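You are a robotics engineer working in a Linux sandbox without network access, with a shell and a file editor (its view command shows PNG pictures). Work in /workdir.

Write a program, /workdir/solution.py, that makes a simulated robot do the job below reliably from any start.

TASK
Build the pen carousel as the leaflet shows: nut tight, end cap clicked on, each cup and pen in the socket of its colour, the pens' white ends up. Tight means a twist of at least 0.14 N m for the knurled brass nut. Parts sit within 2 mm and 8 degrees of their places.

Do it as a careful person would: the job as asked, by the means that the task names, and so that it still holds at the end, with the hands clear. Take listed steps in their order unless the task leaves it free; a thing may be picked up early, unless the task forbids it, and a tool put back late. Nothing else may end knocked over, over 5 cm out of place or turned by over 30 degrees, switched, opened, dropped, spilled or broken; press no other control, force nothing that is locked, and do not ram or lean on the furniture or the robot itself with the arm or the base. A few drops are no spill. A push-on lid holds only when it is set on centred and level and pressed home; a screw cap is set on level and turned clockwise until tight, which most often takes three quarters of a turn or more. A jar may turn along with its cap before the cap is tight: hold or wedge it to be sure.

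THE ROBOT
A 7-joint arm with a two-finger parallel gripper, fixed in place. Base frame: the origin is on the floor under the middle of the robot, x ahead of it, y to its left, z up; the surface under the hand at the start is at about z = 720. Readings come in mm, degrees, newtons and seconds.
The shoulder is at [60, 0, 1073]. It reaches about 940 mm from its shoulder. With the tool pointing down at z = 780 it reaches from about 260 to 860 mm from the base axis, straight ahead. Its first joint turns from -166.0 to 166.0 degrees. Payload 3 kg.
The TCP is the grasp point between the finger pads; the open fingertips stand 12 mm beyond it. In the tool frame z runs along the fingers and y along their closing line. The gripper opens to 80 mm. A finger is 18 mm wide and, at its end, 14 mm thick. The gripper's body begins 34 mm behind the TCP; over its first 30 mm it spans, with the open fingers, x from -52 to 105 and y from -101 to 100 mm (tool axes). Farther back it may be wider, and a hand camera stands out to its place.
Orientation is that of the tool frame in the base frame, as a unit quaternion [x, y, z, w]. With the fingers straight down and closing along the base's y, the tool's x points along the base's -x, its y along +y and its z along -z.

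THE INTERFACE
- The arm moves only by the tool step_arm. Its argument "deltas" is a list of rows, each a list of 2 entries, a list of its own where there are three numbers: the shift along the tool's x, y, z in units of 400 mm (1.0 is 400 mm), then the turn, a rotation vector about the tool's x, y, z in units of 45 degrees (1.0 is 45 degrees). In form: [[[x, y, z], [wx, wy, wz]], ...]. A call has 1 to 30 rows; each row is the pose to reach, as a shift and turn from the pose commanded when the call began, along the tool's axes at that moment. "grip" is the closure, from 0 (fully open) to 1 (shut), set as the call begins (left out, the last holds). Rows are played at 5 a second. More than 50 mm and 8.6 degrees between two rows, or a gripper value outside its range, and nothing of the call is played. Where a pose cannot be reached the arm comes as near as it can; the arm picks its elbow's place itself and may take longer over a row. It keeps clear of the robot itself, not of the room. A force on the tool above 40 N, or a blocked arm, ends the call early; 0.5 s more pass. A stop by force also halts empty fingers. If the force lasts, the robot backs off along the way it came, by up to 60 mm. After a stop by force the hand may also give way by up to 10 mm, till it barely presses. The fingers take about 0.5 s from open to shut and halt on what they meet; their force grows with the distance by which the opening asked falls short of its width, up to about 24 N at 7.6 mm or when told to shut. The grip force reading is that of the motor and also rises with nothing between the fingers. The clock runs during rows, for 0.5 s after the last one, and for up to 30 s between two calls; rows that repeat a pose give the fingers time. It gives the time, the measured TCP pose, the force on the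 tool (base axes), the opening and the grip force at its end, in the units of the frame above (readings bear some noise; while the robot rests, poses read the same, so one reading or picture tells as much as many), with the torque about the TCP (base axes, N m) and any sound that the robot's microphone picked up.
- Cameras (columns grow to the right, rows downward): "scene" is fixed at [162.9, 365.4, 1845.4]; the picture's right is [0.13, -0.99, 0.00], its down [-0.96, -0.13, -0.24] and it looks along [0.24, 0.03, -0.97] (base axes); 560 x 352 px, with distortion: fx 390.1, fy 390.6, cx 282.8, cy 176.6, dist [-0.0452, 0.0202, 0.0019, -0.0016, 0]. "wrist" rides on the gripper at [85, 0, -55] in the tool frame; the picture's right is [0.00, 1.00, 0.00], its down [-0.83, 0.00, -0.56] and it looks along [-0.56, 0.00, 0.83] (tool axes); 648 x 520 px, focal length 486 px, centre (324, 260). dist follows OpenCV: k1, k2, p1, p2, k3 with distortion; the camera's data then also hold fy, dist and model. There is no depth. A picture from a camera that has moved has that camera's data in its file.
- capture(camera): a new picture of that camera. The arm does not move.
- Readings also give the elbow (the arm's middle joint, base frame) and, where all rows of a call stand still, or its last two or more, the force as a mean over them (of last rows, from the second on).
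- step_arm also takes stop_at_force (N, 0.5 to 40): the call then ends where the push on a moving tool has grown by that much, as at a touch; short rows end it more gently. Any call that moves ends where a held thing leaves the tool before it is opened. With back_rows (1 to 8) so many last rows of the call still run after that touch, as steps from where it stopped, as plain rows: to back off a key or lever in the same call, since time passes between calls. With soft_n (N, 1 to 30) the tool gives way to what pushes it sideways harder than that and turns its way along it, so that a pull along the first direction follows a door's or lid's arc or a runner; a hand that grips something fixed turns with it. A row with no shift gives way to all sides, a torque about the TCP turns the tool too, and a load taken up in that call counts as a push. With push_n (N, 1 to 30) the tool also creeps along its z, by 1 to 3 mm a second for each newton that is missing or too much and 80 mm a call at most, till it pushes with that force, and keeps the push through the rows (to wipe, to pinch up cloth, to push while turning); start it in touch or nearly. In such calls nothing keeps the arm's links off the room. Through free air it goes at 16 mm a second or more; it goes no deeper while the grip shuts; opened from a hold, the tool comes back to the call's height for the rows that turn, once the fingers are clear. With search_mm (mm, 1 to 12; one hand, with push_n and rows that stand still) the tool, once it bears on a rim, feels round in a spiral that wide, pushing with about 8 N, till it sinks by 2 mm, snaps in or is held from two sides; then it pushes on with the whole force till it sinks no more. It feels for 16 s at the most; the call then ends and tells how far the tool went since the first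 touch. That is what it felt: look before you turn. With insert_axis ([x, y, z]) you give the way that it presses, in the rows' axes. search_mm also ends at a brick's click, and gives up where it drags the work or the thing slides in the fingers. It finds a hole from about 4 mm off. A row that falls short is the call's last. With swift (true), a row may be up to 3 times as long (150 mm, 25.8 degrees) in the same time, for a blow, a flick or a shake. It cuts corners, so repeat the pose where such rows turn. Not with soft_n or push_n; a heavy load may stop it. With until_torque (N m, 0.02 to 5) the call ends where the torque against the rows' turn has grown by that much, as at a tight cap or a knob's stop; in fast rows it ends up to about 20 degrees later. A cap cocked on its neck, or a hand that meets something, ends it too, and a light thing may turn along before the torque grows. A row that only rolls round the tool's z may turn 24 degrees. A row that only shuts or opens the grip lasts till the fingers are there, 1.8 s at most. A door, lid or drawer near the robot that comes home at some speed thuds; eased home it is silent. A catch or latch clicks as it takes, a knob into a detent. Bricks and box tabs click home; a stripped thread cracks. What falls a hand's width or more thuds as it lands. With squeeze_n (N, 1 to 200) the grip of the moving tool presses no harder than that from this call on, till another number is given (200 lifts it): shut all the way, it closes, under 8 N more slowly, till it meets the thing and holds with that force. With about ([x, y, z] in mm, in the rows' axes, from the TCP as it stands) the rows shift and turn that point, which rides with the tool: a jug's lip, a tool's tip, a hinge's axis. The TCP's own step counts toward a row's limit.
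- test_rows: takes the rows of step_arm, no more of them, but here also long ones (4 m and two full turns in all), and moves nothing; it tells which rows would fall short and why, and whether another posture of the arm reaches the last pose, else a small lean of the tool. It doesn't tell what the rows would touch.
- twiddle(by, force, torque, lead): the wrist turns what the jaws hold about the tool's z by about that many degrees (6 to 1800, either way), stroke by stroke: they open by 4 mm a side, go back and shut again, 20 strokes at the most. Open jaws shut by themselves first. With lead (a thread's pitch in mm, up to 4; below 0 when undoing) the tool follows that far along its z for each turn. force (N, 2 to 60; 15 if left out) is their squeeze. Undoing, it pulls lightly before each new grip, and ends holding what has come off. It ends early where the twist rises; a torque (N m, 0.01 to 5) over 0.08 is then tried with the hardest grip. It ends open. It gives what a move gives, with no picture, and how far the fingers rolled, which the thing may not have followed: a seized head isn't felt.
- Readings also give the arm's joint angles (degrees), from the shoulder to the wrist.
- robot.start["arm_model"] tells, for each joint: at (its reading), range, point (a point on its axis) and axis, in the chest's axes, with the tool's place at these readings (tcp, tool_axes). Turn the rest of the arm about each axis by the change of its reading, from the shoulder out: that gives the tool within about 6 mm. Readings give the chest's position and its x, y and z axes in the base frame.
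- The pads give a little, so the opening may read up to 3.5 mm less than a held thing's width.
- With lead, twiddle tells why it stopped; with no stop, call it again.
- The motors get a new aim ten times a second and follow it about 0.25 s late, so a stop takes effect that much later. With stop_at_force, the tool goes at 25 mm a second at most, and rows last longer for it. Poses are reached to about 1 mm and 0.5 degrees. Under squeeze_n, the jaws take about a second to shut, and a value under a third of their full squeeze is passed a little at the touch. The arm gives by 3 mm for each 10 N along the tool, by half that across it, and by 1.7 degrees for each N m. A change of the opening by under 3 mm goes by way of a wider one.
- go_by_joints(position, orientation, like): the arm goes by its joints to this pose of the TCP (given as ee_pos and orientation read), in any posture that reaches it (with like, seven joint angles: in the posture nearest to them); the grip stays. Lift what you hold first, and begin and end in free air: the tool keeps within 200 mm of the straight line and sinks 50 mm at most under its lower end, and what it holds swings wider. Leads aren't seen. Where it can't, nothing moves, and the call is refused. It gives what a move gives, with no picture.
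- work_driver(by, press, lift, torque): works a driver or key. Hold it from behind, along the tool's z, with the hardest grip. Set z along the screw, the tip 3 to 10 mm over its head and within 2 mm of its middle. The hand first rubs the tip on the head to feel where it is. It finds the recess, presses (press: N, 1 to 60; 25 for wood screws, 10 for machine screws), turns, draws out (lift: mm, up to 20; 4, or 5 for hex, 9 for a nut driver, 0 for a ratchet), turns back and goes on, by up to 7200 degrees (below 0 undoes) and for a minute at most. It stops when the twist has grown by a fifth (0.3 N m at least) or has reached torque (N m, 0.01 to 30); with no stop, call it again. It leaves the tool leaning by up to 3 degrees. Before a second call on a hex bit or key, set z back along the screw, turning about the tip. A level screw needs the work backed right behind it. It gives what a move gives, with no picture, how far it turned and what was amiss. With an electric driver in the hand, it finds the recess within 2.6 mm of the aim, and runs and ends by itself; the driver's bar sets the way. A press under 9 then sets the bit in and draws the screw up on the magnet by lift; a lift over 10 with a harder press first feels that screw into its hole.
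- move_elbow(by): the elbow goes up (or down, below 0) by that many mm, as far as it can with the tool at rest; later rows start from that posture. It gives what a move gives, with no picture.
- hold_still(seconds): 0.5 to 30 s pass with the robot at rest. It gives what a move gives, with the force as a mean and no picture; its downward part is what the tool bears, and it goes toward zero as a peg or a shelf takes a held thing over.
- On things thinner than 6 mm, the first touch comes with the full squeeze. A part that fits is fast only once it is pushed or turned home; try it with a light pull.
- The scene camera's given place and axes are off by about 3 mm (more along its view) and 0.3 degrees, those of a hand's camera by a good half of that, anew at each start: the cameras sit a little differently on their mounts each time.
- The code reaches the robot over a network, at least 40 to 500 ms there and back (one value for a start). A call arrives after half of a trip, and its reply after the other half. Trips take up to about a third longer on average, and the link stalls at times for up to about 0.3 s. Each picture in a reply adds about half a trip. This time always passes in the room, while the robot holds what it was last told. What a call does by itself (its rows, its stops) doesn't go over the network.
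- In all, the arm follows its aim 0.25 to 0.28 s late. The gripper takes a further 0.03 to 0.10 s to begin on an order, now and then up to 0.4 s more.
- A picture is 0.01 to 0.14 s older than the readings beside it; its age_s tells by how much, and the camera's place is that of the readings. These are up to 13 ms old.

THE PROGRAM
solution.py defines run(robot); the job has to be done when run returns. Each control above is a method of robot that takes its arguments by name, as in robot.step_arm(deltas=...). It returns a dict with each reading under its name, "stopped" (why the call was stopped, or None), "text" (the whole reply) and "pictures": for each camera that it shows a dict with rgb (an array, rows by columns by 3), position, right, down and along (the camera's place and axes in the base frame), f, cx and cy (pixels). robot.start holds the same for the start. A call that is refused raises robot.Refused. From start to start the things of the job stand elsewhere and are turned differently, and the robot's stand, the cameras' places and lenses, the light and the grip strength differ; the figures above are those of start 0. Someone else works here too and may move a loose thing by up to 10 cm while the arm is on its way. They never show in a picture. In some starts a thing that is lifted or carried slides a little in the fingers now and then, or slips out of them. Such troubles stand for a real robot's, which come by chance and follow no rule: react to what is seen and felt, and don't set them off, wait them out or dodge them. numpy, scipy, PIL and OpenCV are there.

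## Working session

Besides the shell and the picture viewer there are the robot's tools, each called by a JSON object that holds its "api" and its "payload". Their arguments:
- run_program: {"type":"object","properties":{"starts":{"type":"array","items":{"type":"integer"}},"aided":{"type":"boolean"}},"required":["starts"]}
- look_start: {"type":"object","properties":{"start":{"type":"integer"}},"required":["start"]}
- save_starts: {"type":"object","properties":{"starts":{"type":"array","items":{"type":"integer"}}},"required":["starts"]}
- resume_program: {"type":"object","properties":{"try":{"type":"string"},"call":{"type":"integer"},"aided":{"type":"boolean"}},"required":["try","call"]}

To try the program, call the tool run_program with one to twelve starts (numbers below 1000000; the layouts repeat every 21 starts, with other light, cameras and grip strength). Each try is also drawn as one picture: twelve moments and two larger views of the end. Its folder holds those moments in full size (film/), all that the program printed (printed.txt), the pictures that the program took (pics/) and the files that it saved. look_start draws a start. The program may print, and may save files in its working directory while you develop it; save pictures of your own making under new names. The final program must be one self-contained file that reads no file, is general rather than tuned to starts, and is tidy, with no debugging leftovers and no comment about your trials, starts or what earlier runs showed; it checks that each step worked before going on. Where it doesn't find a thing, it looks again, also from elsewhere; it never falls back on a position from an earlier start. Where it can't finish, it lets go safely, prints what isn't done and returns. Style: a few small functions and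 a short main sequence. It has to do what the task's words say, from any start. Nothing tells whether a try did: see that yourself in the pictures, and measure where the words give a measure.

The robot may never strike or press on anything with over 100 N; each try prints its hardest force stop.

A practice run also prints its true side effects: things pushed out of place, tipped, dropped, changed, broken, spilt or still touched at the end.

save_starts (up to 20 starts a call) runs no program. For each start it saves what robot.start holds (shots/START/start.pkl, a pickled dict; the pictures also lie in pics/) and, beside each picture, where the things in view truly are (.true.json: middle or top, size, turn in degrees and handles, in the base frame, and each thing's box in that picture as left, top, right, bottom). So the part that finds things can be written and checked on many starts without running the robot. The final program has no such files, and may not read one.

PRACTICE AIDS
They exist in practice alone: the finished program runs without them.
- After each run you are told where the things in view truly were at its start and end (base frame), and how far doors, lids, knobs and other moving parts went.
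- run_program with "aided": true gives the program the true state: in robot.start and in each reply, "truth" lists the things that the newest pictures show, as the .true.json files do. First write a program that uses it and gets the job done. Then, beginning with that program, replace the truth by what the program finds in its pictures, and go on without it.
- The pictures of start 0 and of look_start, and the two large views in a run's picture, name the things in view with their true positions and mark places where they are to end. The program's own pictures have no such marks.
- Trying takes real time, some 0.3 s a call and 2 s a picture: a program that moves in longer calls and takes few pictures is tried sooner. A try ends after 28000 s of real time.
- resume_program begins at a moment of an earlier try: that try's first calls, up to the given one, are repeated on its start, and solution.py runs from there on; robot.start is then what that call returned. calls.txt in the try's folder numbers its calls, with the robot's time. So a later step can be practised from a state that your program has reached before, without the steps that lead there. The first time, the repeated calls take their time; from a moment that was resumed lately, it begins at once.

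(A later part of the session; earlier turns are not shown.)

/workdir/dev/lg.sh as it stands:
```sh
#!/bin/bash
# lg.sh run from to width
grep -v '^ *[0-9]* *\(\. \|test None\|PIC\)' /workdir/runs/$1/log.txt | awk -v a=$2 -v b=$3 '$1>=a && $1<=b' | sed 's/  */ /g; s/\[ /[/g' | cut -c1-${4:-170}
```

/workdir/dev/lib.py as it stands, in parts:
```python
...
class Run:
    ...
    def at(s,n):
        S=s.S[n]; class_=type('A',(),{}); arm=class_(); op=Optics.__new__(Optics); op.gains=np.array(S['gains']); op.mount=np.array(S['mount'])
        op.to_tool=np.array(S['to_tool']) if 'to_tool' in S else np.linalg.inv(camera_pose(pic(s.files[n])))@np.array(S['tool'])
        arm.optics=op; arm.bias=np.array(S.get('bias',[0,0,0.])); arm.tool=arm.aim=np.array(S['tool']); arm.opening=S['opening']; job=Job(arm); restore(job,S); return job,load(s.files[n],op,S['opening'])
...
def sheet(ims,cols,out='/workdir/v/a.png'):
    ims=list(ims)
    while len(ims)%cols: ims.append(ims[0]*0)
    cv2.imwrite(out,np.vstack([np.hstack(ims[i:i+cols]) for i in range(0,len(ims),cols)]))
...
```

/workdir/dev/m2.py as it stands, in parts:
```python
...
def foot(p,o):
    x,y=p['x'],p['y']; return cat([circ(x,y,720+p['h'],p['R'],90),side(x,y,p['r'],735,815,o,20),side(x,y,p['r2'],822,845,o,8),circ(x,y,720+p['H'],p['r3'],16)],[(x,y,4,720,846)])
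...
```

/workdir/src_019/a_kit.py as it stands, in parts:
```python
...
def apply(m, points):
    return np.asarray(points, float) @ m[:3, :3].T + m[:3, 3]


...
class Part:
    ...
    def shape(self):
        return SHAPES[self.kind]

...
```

```bash
cd /workdir; dev/lg.sh 019_start14 736 840 190; echo; dev/lg.sh 019_start11 430 470 190
```

```text
 736 DROP cap 0.3 80
 738 test row 7, 8, 9, 10, 11, 12, 13, 14, 15, 16, 17, 18 (row 7: the arm is stretched; short by 0.0 mm and 3.0 degrees; another posture of the arm reaches the 
 742 ! insert Trouble('it slipped out of the fingers (dev)')
 742 ! fit Trouble('it slipped out of the fingers (dev)')
 742 > recover cap[710.3 399.3 720. ]0.0/0.0 t=2432
 743 > search cap[625.1 415. 955.1]128.4/79.7 t=2433
 756 < identify = [] [0.86, 0.87, 0.87, 0.8, 0.72, 0.74, 0.8, 0.78, 0.76]
 756 < revise_moved cap[600.3 451.3 720. ]0.0/0.0 = True 
 756 > examine cap[600.3 451.3 720. ]0.0/0.0 t=2452
 772 < examine cap[598.6 451.9 737. ]121.6/144.6 = True [0.42, 0.6, 0.66, 0.49, 0.66, 0.0, 0.0, 0.34, 0.0, -0.05, 0.0, 0.17, 0.22, 0.62, 0.66, 0.66, 0.49, 0.28, 0.29, 0.26, 0.32]
 772 < search cap[598.6 451.9 737. ]121.6/144.6 = [,,] 
 772 > find_carousel t=2481
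 776 < measure_carousel = True turntable[434.8 477.4 744. ]-144.0/0.3 [0.73, 0.9]
 776 < find_carousel = None 
 776 < recover cap[598.6 451.9 737. ]121.6/144.6 = None 
 776 > fit cap[598.6 451.9 737. ]121.6/144.6 t=2519
 776 > pick cap[598.6 451.9 737. ]121.6/144.6 t=2519
 776 < first_in_reach = None clear [1.5, 1.1, 1.5] 
 776 ! pick Trouble('no room for the hand to grip it')
 776 ! fit Trouble('no room for the hand to grip it')
 776 > recover cap[598.6 451.9 737. ]121.6/144.6 t=2519
 776 > search cap[598.6 451.9 737. ]121.6/144.6 t=2519
 788 < identify = [] [0.85, 0.87, 0.87, 0.79, 0.73, 0.74, 0.79, 0.78, 0.78]
 788 < revise_moved cap[600.8 451. 720. ]0.0/0.0 = True 
 788 > examine cap[600.8 451. 720. ]0.0/0.0 t=2536
 804 < examine cap[598.6 452. 737. ]122.4/144.4 = True [0.44, 0.67, 0.62, 0.67, 0.4, 0.25, 0.17, 0.13, 0.15, 0.0, 0.0, 0.38, 0.0, 0.62, 0.67, 0.67, 0.46, 0.31, 0.18, 0.31, 0.27]
 804 < search cap[598.6 452. 737. ]122.4/144.4 = [,,] 
 804 > find_carousel t=2565
 808 < measure_carousel = True turntable[434.7 477.5 744. ]-144.0/0.3 [0.91, 0.91]
 808 < find_carousel = None 
 808 < recover cap[598.6 452. 737. ]122.4/144.4 = None 
 808 > fit cap[598.6 452. 737. ]122.4/144.4 t=2603
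 808 > pick cap[598.6 452. 737. ]122.4/144.4 t=2603
 809 < first_in_reach = [599.1 451.3 740.6]roll82tilt-0.0 clear [1.7] 
 813 < measure cap[598.5 452.1 737. ]123.4/144.4 = True [0.76]
 813 < locate cap[598.5 452.1 737. ]123.4/144.4 = True 
 815 < measure cap[598.2 452.5 737. ]121.5/144.4 = True [0.65]
 819 < take cap[598.2 452.5 737. ]121.5/144.4 = None 
 819 < pick cap[598.2 452.5 737. ]121.5/144.4 = None 
 819 > put_down t=2619
 819 < first_in_reach = None clear [] 
 819 < first_in_reach = None clear [] 
 819 < first_in_reach = None clear [] 
 819 < first_in_reach = None clear [] 
 819 < first_in_reach = None clear [] 
 819 < first_in_reach = None clear [] 
 819 < first_in_reach = None clear [] 
 819 < first_in_reach = None clear [] 
 819 < first_in_reach = None clear [] 
 819 < first_in_reach = None clear [] 
 819 < first_in_reach = None clear [] 
 819 < first_in_reach = None clear [] 
 819 < first_in_reach = None clear [] 
 819 < first_in_reach = None clear [] 
 819 < first_in_reach = None clear [] 
 819 < first_in_reach = None clear [] 
 819 < first_in_reach = None clear [] 
 819 < first_in_reach = None clear [] 
 819 < first_in_reach = None clear [] 
 819 < first_in_reach = None clear [] 
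 819 < first_in_reach = None clear [] 
 819 < first_in_reach = None clear [] 
 819 < first_in_reach = None clear [] 
 819 < first_in_reach = None clear [] 
 819 < first_in_reach = None clear [] 
 819 < first_in_reach = None clear [] 
 819 < first_in_reach = None clear [] 
 819 < first_in_reach = None clear [] 
 819 < first_in_reach = None clear [] 
 819 < first_in_reach = None clear [] 
 819 < first_in_reach = None clear [] 
 819 < first_in_reach = None clear [] 
 819 < first_in_reach = None clear [] 
 819 < first_in_reach = None clear [] 
 819 < first_in_reach = None clear [] 
 819 < first_in_reach = None clear [] 
 819 < first_in_reach = None clear [] 
 819 < first_in_reach = None clear [] 
 819 < first_in_reach = None clear [] 
 819 < first_in_reach = None clear [] 
 819 < first_in_reach = None clear [] 
 819 < first_in_reach = None clear [] 
 819 < first_in_reach = None clear [] 
 819 < first_in_reach = None clear [] 
 819 < first_in_reach = None clear [] 
 819 < first_in_reach = None clear [] 
 819 < first_in_reach = None clear [] 
 819 < first_in_reach = None clear [] 
 819 < first_in_reach = None clear [] 
 819 < first_in_reach = None clear [] 
 819 < first_in_reach = None clear [] 
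 819 < first_in_reach = None clear [] 
 819 < first_in_reach = None clear [] 
 819 < first_in_reach = None clear [] 
 819 < first_in_reach = None clear [] 
 819 < first_in_reach = None clear [] 
 819 < first_in_reach = None clear [] 
 819 < first_in_reach = None clear [] 
 819 < first_in_reach = None clear [] 
 819 < first_in_reach = None clear [] 
 819 < first_in_reach = None clear [] 
 819 < first_in_reach = None clear [] 
 819 < first_in_reach = None clear [] 
 819 < first_in_reach = None clear [] 
 819 < first_in_reach = None clear [] 
 819 < first_in_reach = None clear [] 
 819 < first_in_reach = None clear [] 
 819 < first_in_reach = None clear [] 
 819 < first_in_reach = None clear [] 
 819 < first_in_reach = None clear [] 
 819 < first_in_reach = None clear [] 
 819 < first_in_reach = None clear [] 
 819 < first_in_reach = None clear [] 
 819 < first_in_reach = None clear [] 
 819 < first_in_reach = None clear [] 
 819 < first_in_reach = None clear [] 
 819 < first_in_reach = None clear [] 
 819 < first_in_reach = None clear [] 
 819 < first_in_reach = None clear [] 
 819 < first_in_reach = None clear [] 
 819 < first_in_reach = None clear [] 
 819 < first_in_reach = None clear [] 
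 819 < first_in_reach = None clear [] 
 819 < first_in_reach = None clear [] 
 819 < first_in_reach = None clear [] 
 819 < first_in_reach = None clear [] 
 819 < first_in_reach = None clear [] 
 819 < first_in_reach = None clear [] 
 819 < first_in_reach = None clear [] 
 819 < first_in_reach = None clear [] 
 819 < first_in_reach = None clear [] 
 819 < first_in_reach = None clear [] 
 819 < first_in_reach = None clear [] 
 819 < first_in_reach = None clear [] 
 819 < first_in_reach = None clear [] 
 819 < first_in_reach = None clear [] 
 819 < first_in_reach = None clear [] 
 819 < first_in_reach = None clear [] 
 819 < first_in_reach = None clear [] 
 819 < first_in_reach = None clear [] 
 819 < first_in_reach = None clear [] 
 819 < first_in_reach = None clear [] 
 819 < first_in_reach = None clear [] 
 819 < first_in_reach = None clear [] 
 819 < first_in_reach = None clear [] 
 819 < first_in_reach = None clear [] 
 819 < first_in_reach = None clear [] 
 819 < first_in_reach = None clear [] 
 819 < first_in_reach = None clear [] 
 819 < first_in_reach = None clear [] 
 819 < first_in_reach = None clear [] 
 819 < first_in_reach = None clear [] 
 819 < first_in_reach = None clear [] 
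 819 < first_in_reach = None clear [] 
 819 < first_in_reach = None clear [] 
 819 < first_in_reach = None clear [] 
 819 < first_in_reach = None clear [] 
 819 < first_in_reach = None clear [] 
 819 < first_in_reach = None clear [] 
 819 < first_in_reach = None clear [] 
 819 < first_in_reach = None clear [] 
 819 < first_in_reach = None clear [] 
 819 < first_in_reach = None clear [] 
 819 < first_in_reach = None clear [] 
 819 < first_in_reach = None clear [] 
 819 < first_in_reach = None clear [] 
 819 < first_in_reach = None clear [] 
 819 < first_in_reach = None clear [] 
 819 < first_in_reach = None clear [] 
 819 < first_in_reach = None clear [] 
 819 < first_in_reach = None clear [] 
 819 < first_in_reach = None clear [] 
 819 < first_in_reach = None clear [] 
 819 < first_in_reach = None clear [] 
 819 < first_in_reach = None clear [] 
 819 < first_in_reach = None clear [] 
 819 < first_in_reach = None clear [] 
 819 < first_in_reach = None clear [] 
 819 < first_in_reach = None clear [] 
 819 < first_in_reach = None clear [] 
 819 < first_in_reach = None clear [] 
 819 < first_in_reach = None clear [] 
 819 < first_in_reach = None clear [] 
 819 < first_in_reach = None clear [] 
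 819 < first_in_reach = None clear [] 
 819 < first_in_reach = None clear [] 
 819 < first_in_reach = None clear [] 
 819 < first_in_reach = None clear [] 
 819 < first_in_reach = None clear [] 
 819 < first_in_reach = None clear [] 
 819 < first_in_reach = None clear [] 
 819 < first_in_reach = None clear [] 
 819 < first_in_reach = None clear [] 
 819 < first_in_reach = None clear [] 
 819 < first_in_reach = None clear [] 
 819 < first_in_reach = None clear [] 
 819 < first_in_reach = None clear [] 
 819 < first_in_reach = None clear [] 
 819 < first_in_reach = None clear [] 
 819 < first_in_reach = None clear [] 
 819 < first_in_reach = None clear [] 
 819 < first_in_reach = None clear [] 
 819 < first_in_reach = None clear [] 
 819 < first_in_reach = None clear [] 
 819 < first_in_reach = None clear [] 
 819 < first_in_reach = None clear [] 
 819 < first_in_reach = None clear [] 
 819 < first_in_reach = None clear [] 
 819 < first_in_reach = None clear [] 
 819 < first_in_reach = None clear [] 
 819 < first_in_reach = None clear [] 
 819 < first_in_reach = None clear [] 
 819 < first_in_reach = None clear [] 
 819 < first_in_reach = None clear [] 
 819 < first_in_reach = None clear [] 
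 819 < first_in_reach = None clear [] 
 819 < first_in_reach = None clear [] 
 819 < first_in_reach = None clear [] 
 819 < first_in_reach = None clear [] 
 819 < first_in_reach = None clear [] 
 819 < first_in_reach = None clear [] 
 819 < first_in_reach = None clear [] 
 819 < first_in_reach = None clear [] 
 819 < first_in_reach = None clear [] 
 819 < first_in_reach = None clear [] 
 819 < first_in_reach = None clear [] 
 819 < first_in_reach = None clear [] 
 819 < first_in_reach = None clear [] 
 819 < first_in_reach = None clear [] 
 819 < first_in_reach = None clear [] 
 819 < first_in_reach = None clear [] 
 819 < first_in_reach = None clear [] 
 819 < first_in_reach = None clear [] 
 819 < first_in_reach = None clear [] 
 819 < first_in_reach = None clear [] 
 819 < first_in_reach = None clear [] 
 819 < first_in_reach = None clear [] 
 819 < first_in_reach = None clear [] 
 819 < first_in_reach = None clear [] 
 819 < first_in_reach = None clear [] 
 819 < first_in_reach = None clear [] 
 819 < first_in_reach = None clear [] 
 819 < first_in_reach = None clear [] 
 819 < first_in_reach = None clear [] 
 819 < first_in_reach = None clear [] 
 819 < first_in_reach = None clear [] 
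 819 < first_in_reach = None clear [] 
 819 < first_in_reach = None clear [] 
 819 < first_in_reach = None clear [] 
 819 < first_in_reach = None clear [] 
 819 < first_in_reach = None clear [] 
 819 < first_in_reach = None clear [] 
 819 < first_in_reach = None clear [] 
 819 < first_in_reach = None clear [] 
 819 < first_in_reach = None clear [] 
 819 < first_in_reach = None clear [] 
 819 < first_in_reach = None clear [] 
 819 < first_in_reach = None clear [] 
 819 < first_in_reach = None clear [] 
 819 < first_in_reach = None clear [] 
 819 < first_in_reach = None clear [] 
 819 < first_in_reach = None clear [] 
 819 < first_in_reach = None clear [] 
 819 < first_in_reach = None clear [] 
 819 < first_in_reach = None clear [] 
 819 < first_in_reach = None clear [] 
 819 < first_in_reach = None clear [] 
 819 < first_in_reach = None clear [] 
 819 < first_in_reach = None clear [] 
 819 < first_in_reach = None clear [] 
 819 < first_in_reach = None clear [] 
 819 < first_in_reach = None clear [] 
 819 < first_in_reach = None clear [] 
 819 < first_in_reach = None clear [] 
 819 < first_in_reach = None clear [] 
 819 < first_in_reach = None clear [] 
 819 < first_in_reach = None clear [] 
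 819 < first_in_reach = None clear [] 
 819 < first_in_reach = None clear [] 
 819 < first_in_reach = None clear [] 
 819 < first_in_reach = None clear [] 
 819 < first_in_reach = None clear [] 
 819 < first_in_reach = None clear [] 
 819 < first_in_reach = None clear [] 
 819 < first_in_reach = None clear [] 
 819 < first_in_reach = None clear [] 
 819 < first_in_reach = None clear [] 
 819 < first_in_reach = None clear [] 
 819 < first_in_reach = None clear [] 
 819 < first_in_reach = None clear [] 
 819 < first_in_reach = None clear [] 
 819 < first_in_reach = None clear [] 
 819 < first_in_reach = None clear [] 
 819 < first_in_reach = None clear [] 
 819 < first_in_reach = None clear [] 
 819 < first_in_reach = None clear [] 
 819 < first_in_reach = None clear [] 
 819 < first_in_reach = None clear [] 
 819 < first_in_reach = None clear [] 
 819 < first_in_reach = None clear [] 
 819 < first_in_reach = None clear [] 
 819 < first_in_reach = None clear [] 
 819 < first_in_reach = None clear [] 
 819 < first_in_reach = None clear [] 
 819 < first_in_reach = None clear [] 
 819 < first_in_reach = None clear [] 
 819 < first_in_reach = None clear [] 
 819 < first_in_reach = None clear [] 
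 819 < first_in_reach = None clear [] 
 819 < first_in_reach = None clear [] 
 819 < first_in_reach = None clear [] 
 819 < first_in_reach = None clear [] 
 819 < first_in_reach = None clear [] 
 819 < first_in_reach = None clear [] 
 819 < first_in_reach = None clear [] 
 819 < first_in_reach = None clear [] 
 819 < first_in_reach = None clear [] 
 819 < first_in_reach = None clear [] 
 819 < first_in_reach = None clear [] 
 819 < first_in_reach = None clear [] 
 819 < first_in_reach = None clear [] 
 819 < first_in_reach = None clear [] 
 819 < first_in_reach = None clear [] 
 819 < first_in_reach = None clear [] 
 819 < first_in_reach = None clear [] 
 819 < first_in_reach = None clear [] 
 819 < first_in_reach = None clear [] 
 819 < first_in_reach = None clear [] 
 819 < first_in_reach = None clear [] 
 819 < first_in_reach = None clear [] 
 819 < first_in_reach = None clear [] 
 819 < first_in_reach = None clear [] 
 819 < first_in_reach = None clear [] 
 819 < first_in_reach = None clear [] 
 819 < first_in_reach = None clear [] 
 819 < first_in_reach = None clear [] 
 819 < first_in_reach = None clear [] 
 819 < first_in_reach = None clear [] 
 819 < first_in_reach = None clear [] 
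 819 < first_in_reach = None clear [] 
 819 < first_in_reach = None clear [] 
 819 < first_in_reach = None clear [] 
 819 < first_in_reach = None clear [] 
 819 < first_in_reach = None clear [] 
 819 < first_in_reach = None clear [] 
 819 < first_in_reach = None clear [] 
 819 < first_in_reach = None clear [] 
 819 < first_in_reach = None clear [] 
 819 < first_in_reach = None clear [] 
 819 < first_in_reach = None clear [] 
 819 < first_in_reach = None clear [] 
 819 < first_in_reach = None clear [] 
 819 < first_in_reach = None clear [] 
 819 < first_in_reach = None clear [] 
 819 < first_in_reach = None clear [] 
 819 < first_in_reach = None clear [] 
 819 < first_in_reach = None clear [] 
 819 < first_in_reach = None clear [] 
 819 < first_in_reach = None clear [] 
 819 < first_in_reach = None clear [] 
 819 < first_in_reach = None clear [] 
< truncated lines 362-812 >
... = None clear [] 
 819 < first_in_reach = None clear [] 
 819 < first_in_reach = None clear [] 
 819 < first_in_reach = None clear [] 
 819 < first_in_reach = None clear [] 
 819 < first_in_reach = None clear [] 
 819 < first_in_reach = None clear [] 
 819 < first_in_reach = None clear [] 
 819 < first_in_reach = None clear [] 
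 819 < first_in_reach = None clear [] 
 819 < first_in_reach = None clear [] 
 819 < first_in_reach = None clear [] 
 819 < first_in_reach = None clear [] 
 819 < first_in_reach = None clear [] 
 819 < first_in_reach = None clear [] 
 819 < first_in_reach = None clear [] 
 819 < first_in_reach = None clear [] 
 819 < first_in_reach = None clear [] 
 819 < first_in_reach = None clear [] 
 819 < first_in_reach = None clear [] 
 819 < first_in_reach = None clear [] 
 819 < first_in_reach = None clear [] 
 819 < first_in_reach = None clear [] 
 819 < first_in_reach = None clear [] 
 819 < first_in_reach = None clear [] 
 819 < first_in_reach = None clear [] 
 819 < first_in_reach = None clear [] 
 819 < first_in_reach = None clear [] 
 819 < first_in_reach = None clear [] 
 819 < first_in_reach = None clear [] 
 819 < first_in_reach = None clear [] 
 819 < first_in_reach = None clear [] 
 819 < first_in_reach = None clear [] 
 819 < first_in_reach = None clear [] 
 819 < first_in_reach = None clear [] 
 819 < first_in_reach = None clear [] 
 819 < first_in_reach = None clear [] 
 819 < first_in_reach = None clear [] 
 819 < first_in_reach = None clear [] 
 819 < first_in_reach = None clear [] 
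 819 < first_in_reach = None clear [] 
 819 < first_in_reach = None clear [] 
 819 < first_in_reach = None clear [] 
 819 < first_in_reach = None clear [] 
 819 < first_in_reach = None clear [] 
 819 < first_in_reach = None clear [] 
 819 < first_in_reach = None clear [] 
 819 < first_in_reach = None clear [] 
 819 < first_in_reach = None clear [] 
 819 < first_in_reach = None clear [] 
 819 < first_in_reach = None clear [] 
 819 < first_in_reach = None clear [] 
 819 < first_in_reach = None clear [] 
 819 < first_in_reach = None clear [] 
 819 < first_in_reach = None clear [] 
 819 < first_in_reach = None clear [] 
 819 < first_in_reach = None clear [] 
 819 < first_in_reach = None clear [] 
 819 < first_in_reach = None clear [] 
 819 < first_in_reach = None clear [] 
 819 < first_in_reach = None clear [] 
 819 < first_in_reach = None clear [] 
 819 < first_in_reach = None clear [] 
 819 < first_in_reach = None clear [] 
 819 < first_in_reach = None clear [] 
 819 < first_in_reach = None clear [] 
 819 < first_in_reach = None clear [] 
 819 < first_in_reach = None clear [] 
 819 < first_in_reach = None clear [] 
 819 < first_in_reach = None clear [] 
 819 < first_in_reach = None clear [] 
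 819 < first_in_reach = None clear [] 
 819 < first_in_reach = None clear [] 
 819 < first_in_reach = None clear [] 
 819 < first_in_reach = None clear [] 
 819 < first_in_reach = None clear [] 
 819 < first_in_reach = None clear [] 
 819 < first_in_reach = None clear [] 
 819 < first_in_reach = None clear [] 
 819 < first_in_reach = None clear [] 
 819 < first_in_reach = None clear [] 
 819 < first_in_reach = None clear [] 
 819 < first_in_reach = None clear [] 
 819 < first_in_reach = None clear [] 
 819 < first_in_reach = None clear [] 
 819 < first_in_reach = None clear [] 
 819 < first_in_reach = None clear [] 
 819 < first_in_reach = None clear [] 
 819 < first_in_reach = None clear [] 
 819 < first_in_reach = None clear [] 
 819 < first_in_reach = None clear [] 
 819 < first_in_reach = None clear [] 
 819 < first_in_reach = None clear [] 
 819 < first_in_reach = None clear [] 
 819 < first_in_reach = None clear [] 
 819 < first_in_reach = None clear [] 
 819 < first_in_reach = None clear [] 
 819 < first_in_reach = None clear [] 
 819 < first_in_reach = None clear [] 
 819 < first_in_reach = None clear [] 
 819 < first_in_reach = None clear [] 
 819 < first_in_reach = None clear [] 
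 819 < first_in_reach = None clear [] 
 819 < first_in_reach = None clear [] 
 819 < first_in_reach = None clear [] 
 819 < first_in_reach = None clear [] 
 819 < first_in_reach = None clear [] 
 819 < first_in_reach = None clear [] 
 819 < first_in_reach = None clear [] 
 819 < first_in_reach = None clear [] 
 819 < first_in_reach = None clear [] 
 819 < first_in_reach = None clear [] 
 819 < first_in_reach = None clear [] 
 819 < first_in_reach = None clear [] 
 819 < first_in_reach = None clear [] 
 819 < first_in_reach = None clear [] 
 819 < first_in_reach = None clear [] 
 819 < first_in_reach = None clear [] 
 819 < first_in_reach = None clear [] 
 819 < first_in_reach = None clear [] 
 819 < first_in_reach = None clear [] 
 819 < first_in_reach = None clear [] 
 819 < first_in_reach = None clear [] 
 819 < first_in_reach = None clear [] 
 819 < first_in_reach = None clear [] 
 819 < first_in_reach = None clear [] 
 819 < first_in_reach = None clear [] 
 819 < first_in_reach = None clear [] 
 819 < first_in_reach = None clear [] 
 819 < first_in_reach = None clear [] 
 819 < first_in_reach = None clear [] 
 819 < first_in_reach = None clear [] 
 819 < first_in_reach = None clear [] 
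 819 < first_in_reach = None clear [] 
 819 < first_in_reach = None clear [] 
 819 < first_in_reach = None clear [] 
 819 < first_in_reach = None clear [] 
 819 < first_in_reach = None clear [] 
 819 < first_in_reach = None clear [] 
 819 < first_in_reach = None clear [] 
 819 < first_in_reach = None clear [] 
 819 < first_in_reach = None clear [] 
 819 < first_in_reach = None clear [] 
 819 < first_in_reach = None clear [] 
 819 < first_in_reach = None clear [] 
 819 < first_in_reach = None clear [] 
 819 < first_in_reach = None clear [] 
 819 < first_in_reach = None clear [] 
 819 < first_in_reach = None clear [] 
 819 < first_in_reach = None clear [] 
 819 < first_in_reach = None clear [] 
 819 < first_in_reach = None clear [] 
 819 < first_in_reach = None clear [] 
 819 < first_in_reach = None clear [] 
 819 < first_in_reach = None clear [] 
 819 < first_in_reach = None clear [] 
 819 < first_in_reach = None clear [] 
 819 < first_in_reach = None clear [] 
 819 < first_in_reach = None clear [] 
 819 < first_in_reach = None clear [] 
 819 < first_in_reach = None clear [] 
 819 < first_in_reach = None clear [] 
 819 < first_in_reach = None clear [] 
 819 < first_in_reach = None clear [] 
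 819 < first_in_reach = None clear [] 
 819 < first_in_reach = None clear [] 
 819 < first_in_reach = None clear [] 
 819 < first_in_reach = None clear [] 
 819 < first_in_reach = None clear [] 
 819 < first_in_reach = None clear [] 
 819 < first_in_reach = None clear [] 
 819 < first_in_reach = None clear [] 
 819 < first_in_reach = None clear [] 
 819 < first_in_reach = None clear [] 
 819 < first_in_reach = None clear [] 
 819 < first_in_reach = None clear [] 
 819 < first_in_reach = None clear [] 
 819 < first_in_reach = None clear [] 
 819 < first_in_reach = None clear [] 
 819 < first_in_reach = None clear [] 
 819 < first_in_reach = None clear [] 
 819 < first_in_reach = None clear [] 
 819 < first_in_reach = None clear [] 
 819 < first_in_reach = None clear [] 
 819 < first_in_reach = None clear [] 
 819 < first_in_reach = None clear [] 
 819 < first_in_reach = None clear [] 
 819 < first_in_reach = None clear [] 
 819 < first_in_reach = None clear [] 
 819 < first_in_reach = None clear [] 
 819 < first_in_reach = None clear [] 
 819 < first_in_reach = None clear [] 
 819 < first_in_reach = None clear [] 
 819 < first_in_reach = None clear [] 
 819 < first_in_reach = None clear [] 
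 819 < first_in_reach = None clear [] 
 819 < first_in_reach = None clear [] 
 819 < first_in_reach = None clear [] 
 819 < first_in_reach = None clear [] 
 819 < first_in_reach = None clear [] 
 819 < first_in_reach = None clear [] 
 819 < first_in_reach = None clear [] 
 819 < first_in_reach = None clear [] 
 819 < first_in_reach = None clear [] 
 819 < first_in_reach = None clear [] 
 819 < first_in_reach = None clear [] 
 819 < first_in_reach = None clear [] 
 819 < first_in_reach = None clear [] 
 819 < first_in_reach = None clear [] 
 819 < first_in_reach = None clear [] 
 819 < first_in_reach = None clear [] 
 819 < first_in_reach = None clear [] 
 819 < first_in_reach = None clear [] 
 819 < first_in_reach = None clear [] 
 819 < first_in_reach = None clear [] 
 819 < first_in_reach = None clear [] 
 819 < first_in_reach = None clear [] 
 819 < first_in_reach = None clear [] 
 819 < first_in_reach = None clear [] 
 819 < first_in_reach = None clear [] 
 819 < first_in_reach = None clear [] 
 819 < first_in_reach = None clear [] 
 819 < first_in_reach = None clear [] 
 819 < first_in_reach = None clear [] 
 819 < first_in_reach = None clear [] 
 819 < first_in_reach = None clear [] 
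 819 < first_in_reach = None clear [] 
 819 < first_in_reach = None clear [] 
 819 < first_in_reach = None clear [] 
 819 < first_in_reach = None clear [] 
 819 < first_in_reach = None clear [] 
 819 < first_in_reach = None clear [] 
 819 < first_in_reach = None clear [] 
 819 < first_in_reach = None clear [] 
 819 < first_in_reach = None clear [] 
 819 < first_in_reach = None clear [] 
 819 < first_in_reach = None clear [] 
 819 < first_in_reach = None clear [] 
 819 < first_in_reach = None clear [] 
 819 < first_in_reach = None clear [] 
 819 < first_in_reach = None clear [] 
 819 < first_in_reach = None clear [] 
 819 < first_in_reach = None clear [] 
 819 < first_in_reach = None clear [] 
 819 < first_in_reach = None clear [] 
 819 < first_in_reach = None clear [] 
 819 < first_in_reach = None clear [] 
 819 < first_in_reach = None clear [] 
 819 < first_in_reach = None clear [] 
 819 < first_in_reach = None clear [] 
 819 < first_in_reach = None clear [] 
 819 < first_in_reach = None clear [] 
 819 < first_in_reach = None clear [] 
 819 < first_in_reach = None clear [] 
 819 < first_in_reach = None clear [] 
 819 < first_in_reach = None clear [] 
 819 < first_in_reach = None clear [] 
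 819 < first_in_reach = None clear [] 
 819 < first_in_reach = None clear [] 
 819 < first_in_reach = None clear [] 
 819 < first_in_reach = None clear [] 
 819 < first_in_reach = None clear [] 
 819 < first_in_reach = None clear [] 
 819 < first_in_reach = None clear [] 
 819 < first_in_reach = None clear [] 
 819 < first_in_reach = None clear [] 
 819 < first_in_reach = None clear [] 
 819 < first_in_reach = None clear [] 
 819 < first_in_reach = None clear [] 
 819 < first_in_reach = None clear [] 
 819 < first_in_reach = None clear [] 
 819 < first_in_reach = None clear [] 
 819 < first_in_reach = None clear [] 
 819 < first_in_reach = None clear [] 
 819 < first_in_reach = None clear [] 
 819 < first_in_reach = None clear [] 
 819 < first_in_reach = None clear [] 
 819 < first_in_reach = None clear [] 
 819 < first_in_reach = None clear [] 
 819 < first_in_reach = None clear [] 
 819 < first_in_reach = None clear [] 
 819 < first_in_reach = None clear [] 
 819 < first_in_reach = None clear [] 
 819 < first_in_reach = None clear [] 
 819 < first_in_reach = None clear [] 
 819 < first_in_reach = None clear [] 
 819 < first_in_reach = None clear [] 
 819 < first_in_reach = None clear [] 
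 819 < first_in_reach = None clear [] 
 819 < first_in_reach = None clear [] 
 819 < first_in_reach = None clear [] 
 819 < first_in_reach = None clear [] 
 819 < first_in_reach = None clear [] 
 819 < first_in_reach = None clear [] 
 819 < first_in_reach = None clear [] 
 819 < first_in_reach = None clear [] 
 819 < first_in_reach = None clear [] 
 819 < first_in_reach = None clear [] 
 819 < first_in_reach = None clear [] 
 819 < first_in_reach = None clear [] 
 819 < first_in_reach = None clear [] 
 819 < first_in_reach = None clear [] 
 819 < first_in_reach = None clear [] 
 819 < first_in_reach = None clear [] 
 819 < first_in_reach = None clear [] 
 819 < first_in_reach = None clear [] 
 819 < first_in_reach = None clear [] 
 819 < first_in_reach = None clear [] 
 819 < first_in_reach = None clear [] 
 819 < first_in_reach = None clear [] 
 819 < first_in_reach = None clear [] 
 819 < first_in_reach = None clear [] 
 819 < first_in_reach = None clear [] 
 819 < first_in_reach = None clear [] 
 819 < first_in_reach = None clear [] 
 819 < first_in_reach = None clear [] 
 819 < first_in_reach = None clear [] 
 819 < first_in_reach = None clear [] 
 819 < first_in_reach = None clear [] 
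 819 < first_in_reach = None clear [] 
 819 < first_in_reach = None clear [] 
 819 < first_in_reach = None clear [] 
 819 < first_in_reach = None clear [] 
 819 < first_in_reach = None clear [] 
 819 < first_in_reach = None clear [] 
 819 < first_in_reach = None clear [] 
 819 < first_in_reach = None clear [] 
 819 < first_in_reach = None clear [] 
 819 < first_in_reach = None clear [] 
 819 < first_in_reach = None clear [] 
 819 < first_in_reach = None clear [] 
 819 < first_in_reach = None clear [] 
 819 < first_in_reach = None clear [] 
 819 < first_in_reach = None clear [] 
 819 < first_in_reach = None clear [] 
 819 < first_in_reach = None clear [] 
 819 < first_in_reach = None clear [] 
 819 < first_in_reach = None clear [] 
 819 < first_in_reach = None clear [] 
 819 < first_in_reach = None clear [] 
 819 < first_in_reach = None clear [] 
 819 ! put_down Trouble('no free spot to put it down')
 822 < free_hand = None 

 442 < identify = [collar] [0.9, 0.89, 0.9, 0.91, 0.89, 0.67, 0.81, 0.64, 0.72, 0.77, 0.7]
 442 < revise_moved collar[525. 218.3 874.2]101.1/0.1 = False 
 442 > examine collar[491.1 223.9 787.3]-62.6/20.9 t=1096
 455 < examine collar[508.1 251.6 763.1]-4.7/4.2 = True middle [508.4 251.6 767.6] axis [0.07 -0.01 1. ] TRUE [336.0, 59.0, 735.0] yaw -170.0 tilt 90 [0.0, 0.0, 0.0, 0.0, 0.06, 0.23, 0.25, 0
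 455 < search collar[508.1 251.6 763.1]-4.7/4.2 = [,,] middle [508.4 251.6 767.6] axis [0.07 -0.01 1. ] TRUE [336.0, 59.0, 735.0] yaw -170.0 tilt 90 
 455 > find_carousel t=1148
 458 < measure_carousel = True turntable[522.9 224.1 744. ]-123.0/0.3 [0.9, 0.92]
 458 < find_carousel = None 
 458 < recover collar[508.1 251.6 763.1]-4.7/4.2 = None 
 458 > fit collar[508.1 251.6 763.1]-4.7/4.2 t=1185
 458 > pick collar[508.1 251.6 763.1]-4.7/4.2 t=1185
 458 < first_in_reach = None clear [0.0, 0.0, 0.0] 
 458 ! pick Trouble('no room for the hand to grip it')
 458 ! fit Trouble('no room for the hand to grip it')
 458 > free_hand t=1185
 458 < free_hand = None 
 458 > fit nut[574.8 -86.7 720. ]0.0/0.0 t=1185
 458 > pick nut[574.8 -86.7 720. ]0.0/0.0 t=1185
 459 < first_in_reach = [574.8 -86.7 734.7]roll85tilt-5.0 clear [11.9] 
 463 < measure nut[575.2 -87.3 720. ]0.0/0.0 = True [0.84]
 463 < locate nut[575.2 -87.3 720. ]0.0/0.0 = True 
 465 < measure nut[575.1 -87.1 720. ]0.0/0.0 = True [0.8]
 469 < take nut[575.1 -87.1 720. ]0.0/0.0 = None 
 469 < pick nut[575.1 -87.1 720. ]0.0/0.0 = None 
 469 > insert t=1213
 470 < first_in_reach = [523.3 223. 837.6]roll84tilt-4.7 clear [37.0] 
 470 < best_way = [232.50,0] 
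```

```bash
cd /workdir; dev/lg.sh 019_start16 290 700 170 | grep -v 'revise_moved\|identify\|! fit\|! insert\|find_carousel\|best_way\|measure_car' | cut -c1-165
```

```text
 298 > examine yellow cup[235.4 741.1 720. ]0.0/0.0 t=594
 313 < examine yellow cup[236.9 741.1 720. ]0.0/0.0 = True middle [236.9 741.1 741. ] axis [0. 0. 1.] TRUE [237.0, 742.0, 741.0] yaw 125.0 tilt 0 [0.89]
 313 < search yellow cup[236.9 741.1 720. ]0.0/0.0 = [,,] middle [236.9 741.1 741. ] axis [0. 0. 1.] TRUE [237.0, 742.0, 741.0] yaw 125.0 tilt 0 
 317 < recover yellow cup[236.9 741.1 720. ]0.0/0.0 = None 
 317 > fit yellow cup[236.9 741.1 720. ]0.0/0.0 t=636
 317 > pick yellow cup[236.9 741.1 720. ]0.0/0.0 t=636
 318 < first_in_reach = [236.9 741.1 760. ]roll21tilt-0.0 clear [32.0] 
 321 < measure yellow cup[237. 741.4 720. ]0.0/0.0 = True [0.93]
 321 < locate yellow cup[237. 741.4 720. ]0.0/0.0 = True 
 323 < measure yellow cup[237.1 740.9 720. ]0.0/0.0 = True [0.87]
 327 < take yellow cup[237.1 740.9 720. ]0.0/0.0 = None 
 327 < pick yellow cup[237.1 740.9 720. ]0.0/0.0 = None 
 327 > insert t=654
 328 < first_in_reach = [511.1 429.5 789.5]roll128tilt0.3 clear [10.7] 
 329 DROP yellow cup 0.4 70
 331 test row 15 (row 15: joint 2, 5 at its end (1 is at the shoulder); short by 2.0 mm and 4.0 degrees; no clear posture reaches the last pose from here; it do
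 335 > recover yellow cup[237.1 740.9 720. ]0.0/0.0 t=666
 336 > search yellow cup[403.1 572.2 889.2]152.5/69.7 t=667
 345 > examine yellow cup[354. 598.8 720. ]0.0/0.0 t=681
 359 < examine yellow cup[354. 599. 761.3]112.9/179.7 = True middle [354. 598.9 740.3] axis [0. -0. -1.] TRUE [354.0, 600.0, 741.0] yaw -57.0 tilt 180 [0.68, 0.88, 0
 359 < search yellow cup[354. 599. 761.3]112.9/179.7 = [,,] middle [354. 598.9 740.3] axis [0. -0. -1.] TRUE [354.0, 600.0, 741.0] yaw -57.0 tilt 180 
 362 < recover yellow cup[354. 599. 761.3]112.9/179.7 = None 
 362 > fit yellow cup[354. 599. 761.3]112.9/179.7 t=728
 362 > pick yellow cup[354. 599. 761.3]112.9/179.7 t=728
 363 < first_in_reach = [354. 598.9 760.3]roll9tilt-40.0 clear [7.6] 
 366 < measure yellow cup[354. 599. 761.3]112.9/179.7 = False [0.0]
 366 < locate yellow cup[354. 599. 761.3]112.9/179.7 = False 
 366 ! pick Trouble("it isn't where it was")
 366 > free_hand t=734
 367 < free_hand = None 
 367 > fit green cup[531.8 142.8 720. ]0.0/0.0 t=736
 367 > pick green cup[531.8 142.8 720. ]0.0/0.0 t=736
 368 < first_in_reach = [531.8 142.8 760. ]roll21tilt-0.0 clear [37.0] 
 371 < measure green cup[531.2 142.4 720. ]0.0/0.0 = True [0.78]
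 371 < locate green cup[531.2 142.4 720. ]0.0/0.0 = True 
 373 < measure green cup[531.4 142.6 720. ]0.0/0.0 = True [0.78]
 377 < take green cup[531.4 142.6 720. ]0.0/0.0 = None 
 377 < pick green cup[531.4 142.6 720. ]0.0/0.0 = None 
 377 > insert t=754
 378 < first_in_reach = [493.2 497.1 790.1]roll168tilt-0.1 clear [11.8] 
 379 DROP green cup 0.85 0
 382 > recover green cup[531.4 142.6 720. ]0.0/0.0 t=765
 383 > search green cup[493.5 494.3 862.3]-144.7/0.3 t=766
 392 > examine green cup[636.5 457.1 742. ]-171.5/90.0 t=782
 406 < examine green cup[636.2 456.7 742. ]-171.5/90.0 = True middle [615.4 453.6 742. ] axis [-0.99 -0.15 0. ] TRUE [616.0, 454.0, 742.0] yaw 98.0 tilt 90 [0.84, 0.
 406 < search green cup[636.2 456.7 742. ]-171.5/90.0 = [,,] middle [615.4 453.6 742. ] axis [-0.99 -0.15 0. ] TRUE [616.0, 454.0, 742.0] yaw 98.0 tilt 90 
 409 < recover green cup[636.2 456.7 742. ]-171.5/90.0 = None 
 409 > fit green cup[636.2 456.7 742. ]-171.5/90.0 t=835
 409 > pick green cup[636.2 456.7 742. ]-171.5/90.0 t=835
 409 < first_in_reach = None clear [0.0, 0.0, -0.4] 
 409 ! pick Trouble('no room for the hand to grip it')
 409 > recover green cup[636.2 456.7 742. ]-171.5/90.0 t=835
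 409 > search green cup[636.2 456.7 742. ]-171.5/90.0 t=835
 418 > examine green cup[637. 456.8 742. ]-172.3/90.0 t=848
 432 < examine green cup[636. 456.8 742. ]-171.5/90.0 = True middle [615.3 453.7 742. ] axis [-0.99 -0.15 0. ] TRUE [616.0, 454.0, 742.0] yaw 98.0 tilt 90 [0.82, 0.8
 432 < search green cup[636. 456.8 742. ]-171.5/90.0 = [,,] middle [615.3 453.7 742. ] axis [-0.99 -0.15 0. ] TRUE [616.0, 454.0, 742.0] yaw 98.0 tilt 90 
 435 < recover green cup[636. 456.8 742. ]-171.5/90.0 = None 
 435 > fit green cup[636. 456.8 742. ]-171.5/90.0 t=903
 435 > pick green cup[636. 456.8 742. ]-171.5/90.0 t=903
 435 < first_in_reach = None clear [0.0, 0.0, -0.4] 
 435 ! pick Trouble('no room for the hand to grip it')
 435 > free_hand t=903
 435 < free_hand = None 
 435 > fit blue cup[-10.7 642.3 720. ]0.0/0.0 t=903
 435 > pick blue cup[-10.7 642.3 720. ]0.0/0.0 t=903
 436 < first_in_reach = [-10.7 642.3 760. ]roll24tilt-0.0 clear [37.0] 
 440 < measure blue cup[-10.3 642.2 720. ]0.0/0.0 = True [0.9]
 440 < locate blue cup[-10.3 642.2 720. ]0.0/0.0 = True 
 442 < measure blue cup[-10. 642.1 720. ]0.0/0.0 = True [0.83]
 446 < take blue cup[-10. 642.1 720. ]0.0/0.0 = None 
 446 < pick blue cup[-10. 642.1 720. ]0.0/0.0 = None 
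 446 > insert t=925
 447 < first_in_reach = [426.3 515.6 789.7]roll200tilt-0.3 clear [5.5] 
 451 < measure_held = True in_tool [-0.52 -0.21 39.84] axis [0.8 -0. ] [0.74, 0.74]
 453 < measure_held = True in_tool [-0.49 -0.2 39.89] axis [0.7 -0.1] [0.7, 0.76]
 456 < enter = True 
 456 < insert = None 
 459 < check blue cup[426.6 516.3 749.7]-105.6/0.3 = None [0.85]
 459 < fit blue cup[426.6 516.3 749.7]-105.6/0.3 = None 
 459 > fit purple cup[129.8 760.9 720. ]0.0/0.0 t=949
 459 > pick purple cup[129.8 760.9 720. ]0.0/0.0 t=949
 460 < first_in_reach = [129.8 760.9 760. ]roll20tilt-0.0 clear [37.0] 
 462 < measure purple cup[130.3 760.5 720. ]0.0/0.0 = True [0.88]
 462 < locate purple cup[130.3 760.5 720. ]0.0/0.0 = True 
 464 < measure purple cup[130.3 760.3 720. ]0.0/0.0 = True [0.82]
 468 < take purple cup[130.3 760.3 720. ]0.0/0.0 = None 
 468 < pick purple cup[130.3 760.3 720. ]0.0/0.0 = None 
 468 > insert t=968
 469 < first_in_reach = [376.3 467.7 789.2]roll-72tilt0.2 clear [5.7] 
 473 < measure_held = True in_tool [-1.06 -0.31 39.17] axis [1. 0.] [0.73, 0.73]
 475 < measure_held = True in_tool [-0.88 -0.23 38.96] axis [1.1 -0. ] [0.79, 0.79]
 478 < enter = True 
 478 < insert = None 
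 481 < check purple cup[376.2 466.9 749.9]-15.2/0.3 = None [0.88]
 481 < fit purple cup[376.2 466.9 749.9]-15.2/0.3 = None 
 481 > fit red pen[664.4 330.6 728. ]0.0/0.0 t=990
 481 > pick red pen[664.4 330.6 728. ]0.0/0.0 t=990
 482 < first_in_reach = [664.4 330.6 856. ]roll46tilt-0.0 clear [14.1] 
 486 < measure red pen[664.5 330.8 728. ]0.0/0.0 = True [0.77]
 486 < locate red pen[664.5 330.8 728. ]0.0/0.0 = True 
 488 < measure red pen[664.5 330.6 728. ]0.0/0.0 = True [0.74]
 492 < take red pen[664.5 330.6 728. ]0.0/0.0 = None 
 492 < pick red pen[664.5 330.6 728. ]0.0/0.0 = None 
 492 > insert t=1012
 493 < first_in_reach = [420.2 425.6 878. ]roll47tilt0.4 clear [18.4] 
 494 DROP red pen 0.6 0
 497 > recover red pen[664.5 330.6 728. ]0.0/0.0 t=1019
 498 > search red pen[479.9 401.6 883.6]91.9/0.3 t=1020
 507 > examine red pen[550.2 405.2 726. ]62.0/90.0 t=1033
 520 < examine red pen[550.1 404.9 726. ]62.5/90.0 = True middle [581.2 464.8 726. ] axis [0.46 0.89 0. ] TRUE [581.0, 465.0, 726.0] yaw 152.0 tilt 90 [0.67, 0.45, 0
 520 < search red pen[550.1 404.9 726. ]62.5/90.0 = [,,] middle [581.2 464.8 726. ] axis [0.46 0.89 0. ] TRUE [581.0, 465.0, 726.0] yaw 152.0 tilt 90 
 523 < recover red pen[550.1 404.9 726. ]62.5/90.0 = None 
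 523 > fit red pen[550.1 404.9 726. ]62.5/90.0 t=1071
 523 > pick red pen[550.1 404.9 726. ]62.5/90.0 t=1071
 523 < first_in_reach = None clear [0.0, 0.0, 0.0] 
 523 ! pick Trouble('no room for the hand to grip it')
 523 > recover red pen[550.1 404.9 726. ]62.5/90.0 t=1071
 523 > search red pen[550.1 404.9 726. ]62.5/90.0 t=1071
 532 > examine red pen[550.2 405.9 726. ]61.8/90.0 t=1084
 546 < examine red pen[549.9 405. 726. ]62.4/90.0 = True middle [581.2 464.8 726. ] axis [0.46 0.89 0. ] TRUE [581.0, 465.0, 726.0] yaw 152.0 tilt 90 [0.64, 0.12, 0.
 546 < search red pen[549.9 405. 726. ]62.4/90.0 = [,,] middle [581.2 464.8 726. ] axis [0.46 0.89 0. ] TRUE [581.0, 465.0, 726.0] yaw 152.0 tilt 90 
 549 < recover red pen[549.9 405. 726. ]62.4/90.0 = None 
 549 > fit red pen[549.9 405. 726. ]62.4/90.0 t=1124
 549 > pick red pen[549.9 405. 726. ]62.4/90.0 t=1124
 549 < first_in_reach = None clear [0.0, 0.0, 0.0] 
 549 ! pick Trouble('no room for the hand to grip it')
 549 > free_hand t=1124
 549 < free_hand = None 
 549 > fit orange pen[595.8 341.1 728. ]0.0/0.0 t=1124
 549 > pick orange pen[595.8 341.1 728. ]0.0/0.0 t=1124
 550 < first_in_reach = [595.8 341.1 856. ]roll43tilt-0.0 clear [14.1] 
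 553 < measure orange pen[596. 341.1 728. ]0.0/0.0 = True [0.73]
 553 < locate orange pen[596. 341.1 728. ]0.0/0.0 = True 
 555 < measure orange pen[596.2 340.9 728. ]0.0/0.0 = True [0.68]
 559 < take orange pen[596.2 340.9 728. ]0.0/0.0 = None 
 559 < pick orange pen[596.2 340.9 728. ]0.0/0.0 = None 
 559 > insert t=1144
 560 < first_in_reach = [452.2 417. 878.5]roll43tilt0.3 clear [25.1] 
 561 DROP orange pen 0.85 0
 564 > recover orange pen[596.2 340.9 728. ]0.0/0.0 t=1152
 565 > search orange pen[459.1 413.9 872.9]89.0/0.3 t=1153
 574 > examine orange pen[572.4 363.6 726. ]-114.6/90.0 t=1165
 589 < examine orange pen[571.1 363.8 726. ]-114.2/90.0 = True middle [543.4 302.3 726. ] axis [-0.41 -0.91 0. ] TRUE [543.0, 303.0, 726.0] yaw 156.0 tilt 90 [0.57, 
 589 < search orange pen[571.1 363.8 726. ]-114.2/90.0 = [,,] middle [543.4 302.3 726. ] axis [-0.41 -0.91 0. ] TRUE [543.0, 303.0, 726.0] yaw 156.0 tilt 90 
 592 < recover orange pen[571.1 363.8 726. ]-114.2/90.0 = None 
 592 > fit orange pen[571.1 363.8 726. ]-114.2/90.0 t=1210
 592 > pick orange pen[571.1 363.8 726. ]-114.2/90.0 t=1210
 593 < first_in_reach = [520.2 250.6 733.9]roll37tilt-0.0 clear [23.7] 
 596 < measure orange pen[572.1 363.8 726. ]-114.5/90.0 = True [0.67]
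 596 < locate orange pen[572.1 363.8 726. ]-114.5/90.0 = True 
 598 < measure orange pen[571.7 364.7 726. ]-114.2/90.0 = True [0.79]
 602 < take orange pen[571.7 364.7 726. ]-114.2/90.0 = None 
 602 < pick orange pen[571.7 364.7 726. ]-114.2/90.0 = None 
 602 > put_down t=1225
 602 < first_in_reach = None clear [] 
 602 < first_in_reach = None clear [] 
 603 < first_in_reach = [448.5 224.3 733.8]roll0tilt0.1 clear [33.7] 
 607 < lower_to = True 
 609 < put_down = None 
 609 > pick orange pen[555.8 286.2 726. ]1.1/90.0 t=1238
 610 test row 15, 16 (row 15: joint 5 at its end (1 is at the shoulder); short by 7.0 mm and 0.0 degrees; no clear posture reaches the last pose from here; it d
 611 < first_in_reach = [479.8 242.4 733.9]roll0tilt-0.0 clear [17.7] 
 614 < measure orange pen[554. 287.7 726. ]1.5/90.0 = True [0.69]
 614 < locate orange pen[554. 287.7 726. ]1.5/90.0 = True 
 616 < measure orange pen[554.8 287.7 726. ]1.2/90.0 = True [0.74]
 620 < take orange pen[554.8 287.7 726. ]1.2/90.0 = None 
 620 < pick orange pen[554.8 287.7 726. ]1.2/90.0 = None 
 620 > put_down t=1252
 620 < first_in_reach = None clear [] 
 620 < first_in_reach = None clear [] 
 621 < first_in_reach = [454.8 240. 734. ]roll-31tilt0.0 clear [15.9] 
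 625 < lower_to = True 
 627 < put_down = None 
 627 > pick orange pen[543.2 240. 726. ]-28.9/90.0 t=1264
 628 < first_in_reach = [419.2 240. 737.3]roll146tilt47.0 clear [7.2] 
 632 < measure orange pen[543.2 240. 726. ]-28.9/90.0 = False [0.35]
 632 < locate orange pen[543.2 240. 726. ]-28.9/90.0 = False 
 632 ! pick Trouble("it isn't where it was")
 632 > recover orange pen[543.2 240. 726. ]-28.9/90.0 t=1273
 632 > search orange pen[543.2 240. 726. ]-28.9/90.0 t=1273
 641 > examine orange pen[542.5 236.8 726. ]179.9/90.0 t=1289
 653 < examine orange pen[542.5 237.3 726. ]-179.6/90.0 = True middle [475. 236.9 726. ] axis [-1. -0.01 0. ] TRUE [475.0, 238.0, 726.0] yaw 90.0 tilt 90 [0.64, 0.7,
 653 < search orange pen[542.5 237.3 726. ]-179.6/90.0 = [,,] middle [475. 236.9 726. ] axis [-1. -0.01 0. ] TRUE [475.0, 238.0, 726.0] yaw 90.0 tilt 90 
 656 < recover orange pen[542.5 237.3 726. ]-179.6/90.0 = None 
 656 > fit orange pen[542.5 237.3 726. ]-179.6/90.0 t=1326
 656 > pick orange pen[542.5 237.3 726. ]-179.6/90.0 t=1326
 657 < first_in_reach = [418.5 236.5 737.3]roll147tilt47.0 clear [7.2] 
 661 < measure orange pen[542.1 237.9 726. ]-179.5/90.0 = True [0.64]
 661 < locate orange pen[542.1 237.9 726. ]-179.5/90.0 = True 
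 663 < measure orange pen[542.1 237.8 726. ]-179.7/90.0 = True [0.72]
 667 < take orange pen[542.1 237.8 726. ]-179.7/90.0 = None 
 667 < pick orange pen[542.1 237.8 726. ]-179.7/90.0 = None 
 667 > insert t=1344
 668 < first_in_reach = [463.1 420. 874.2]roll148tilt-43.2 clear [13.1] 
 671 < measure_held = True in_tool [74.23 0.52 100.76] axis [-38.1 -0.4] [0.79, 0.79]
 673 < measure_held = True in_tool [77.18 0.28 98.34] axis [-39.3 -0.3] [0.74, 0.76]
 675 < measure_held = True in_tool [78.06 0.19 97.5 ] axis [-39.8 -0.2] [0.75, 0.74]
 679 < enter = True 
 679 < insert = None 
 682 < check orange pen[452. 416.5 750.2]-165.4/0.3 = None [0.64]
 682 < fit orange pen[452. 416.5 750.2]-165.4/0.3 = None 
```

```bash
cd /workdir; sed -i 's/| cut -c1-${4:-170}/| cut -c1-${4:-170} | uniq | head -${5:-70}/' dev/lg.sh; cat > dev/t19.py <<'E'
from lib import *
r=Run('019_start16')
for n,name in ((408,'green cup'),(522,'red pen')):
    n=max(k for k in r.S if k<=n+1); job,v=r.at(n); part=[p for p in job.parts if p.name==name][0]
    F=job.solids['leaflet'][0]; print(name,'foot in leaflet frame',apply(np.linalg.inv(F),job.foot.place).round(0),'ends',apply(np.linalg.inv(F),[part.place,part.place+part.shape.height*part.axis]).round(0), 'block',apply(np.linalg.inv(F),job.solids['block'][0][:3,3]).round(0))
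ks=[k for k in sorted(r.files) if 507<k<=520]
sheet([cv2.resize(cv2.imread(r.files[k]),(486,390)) for k in ks[:4]],2)
E
cd dev; python t19.py
```

```text
green cup foot in leaflet frame [-180.  -41.    0.] ends [[ -38. -171.   22.]
 [ -72. -146.   22.]] block [-103. -257.    0.]
red pen foot in leaflet frame [-180.  -41.    0.] ends [[-135. -147.    6.]
 [  -7. -106.    6.]] block [-103. -257.    0.]
```

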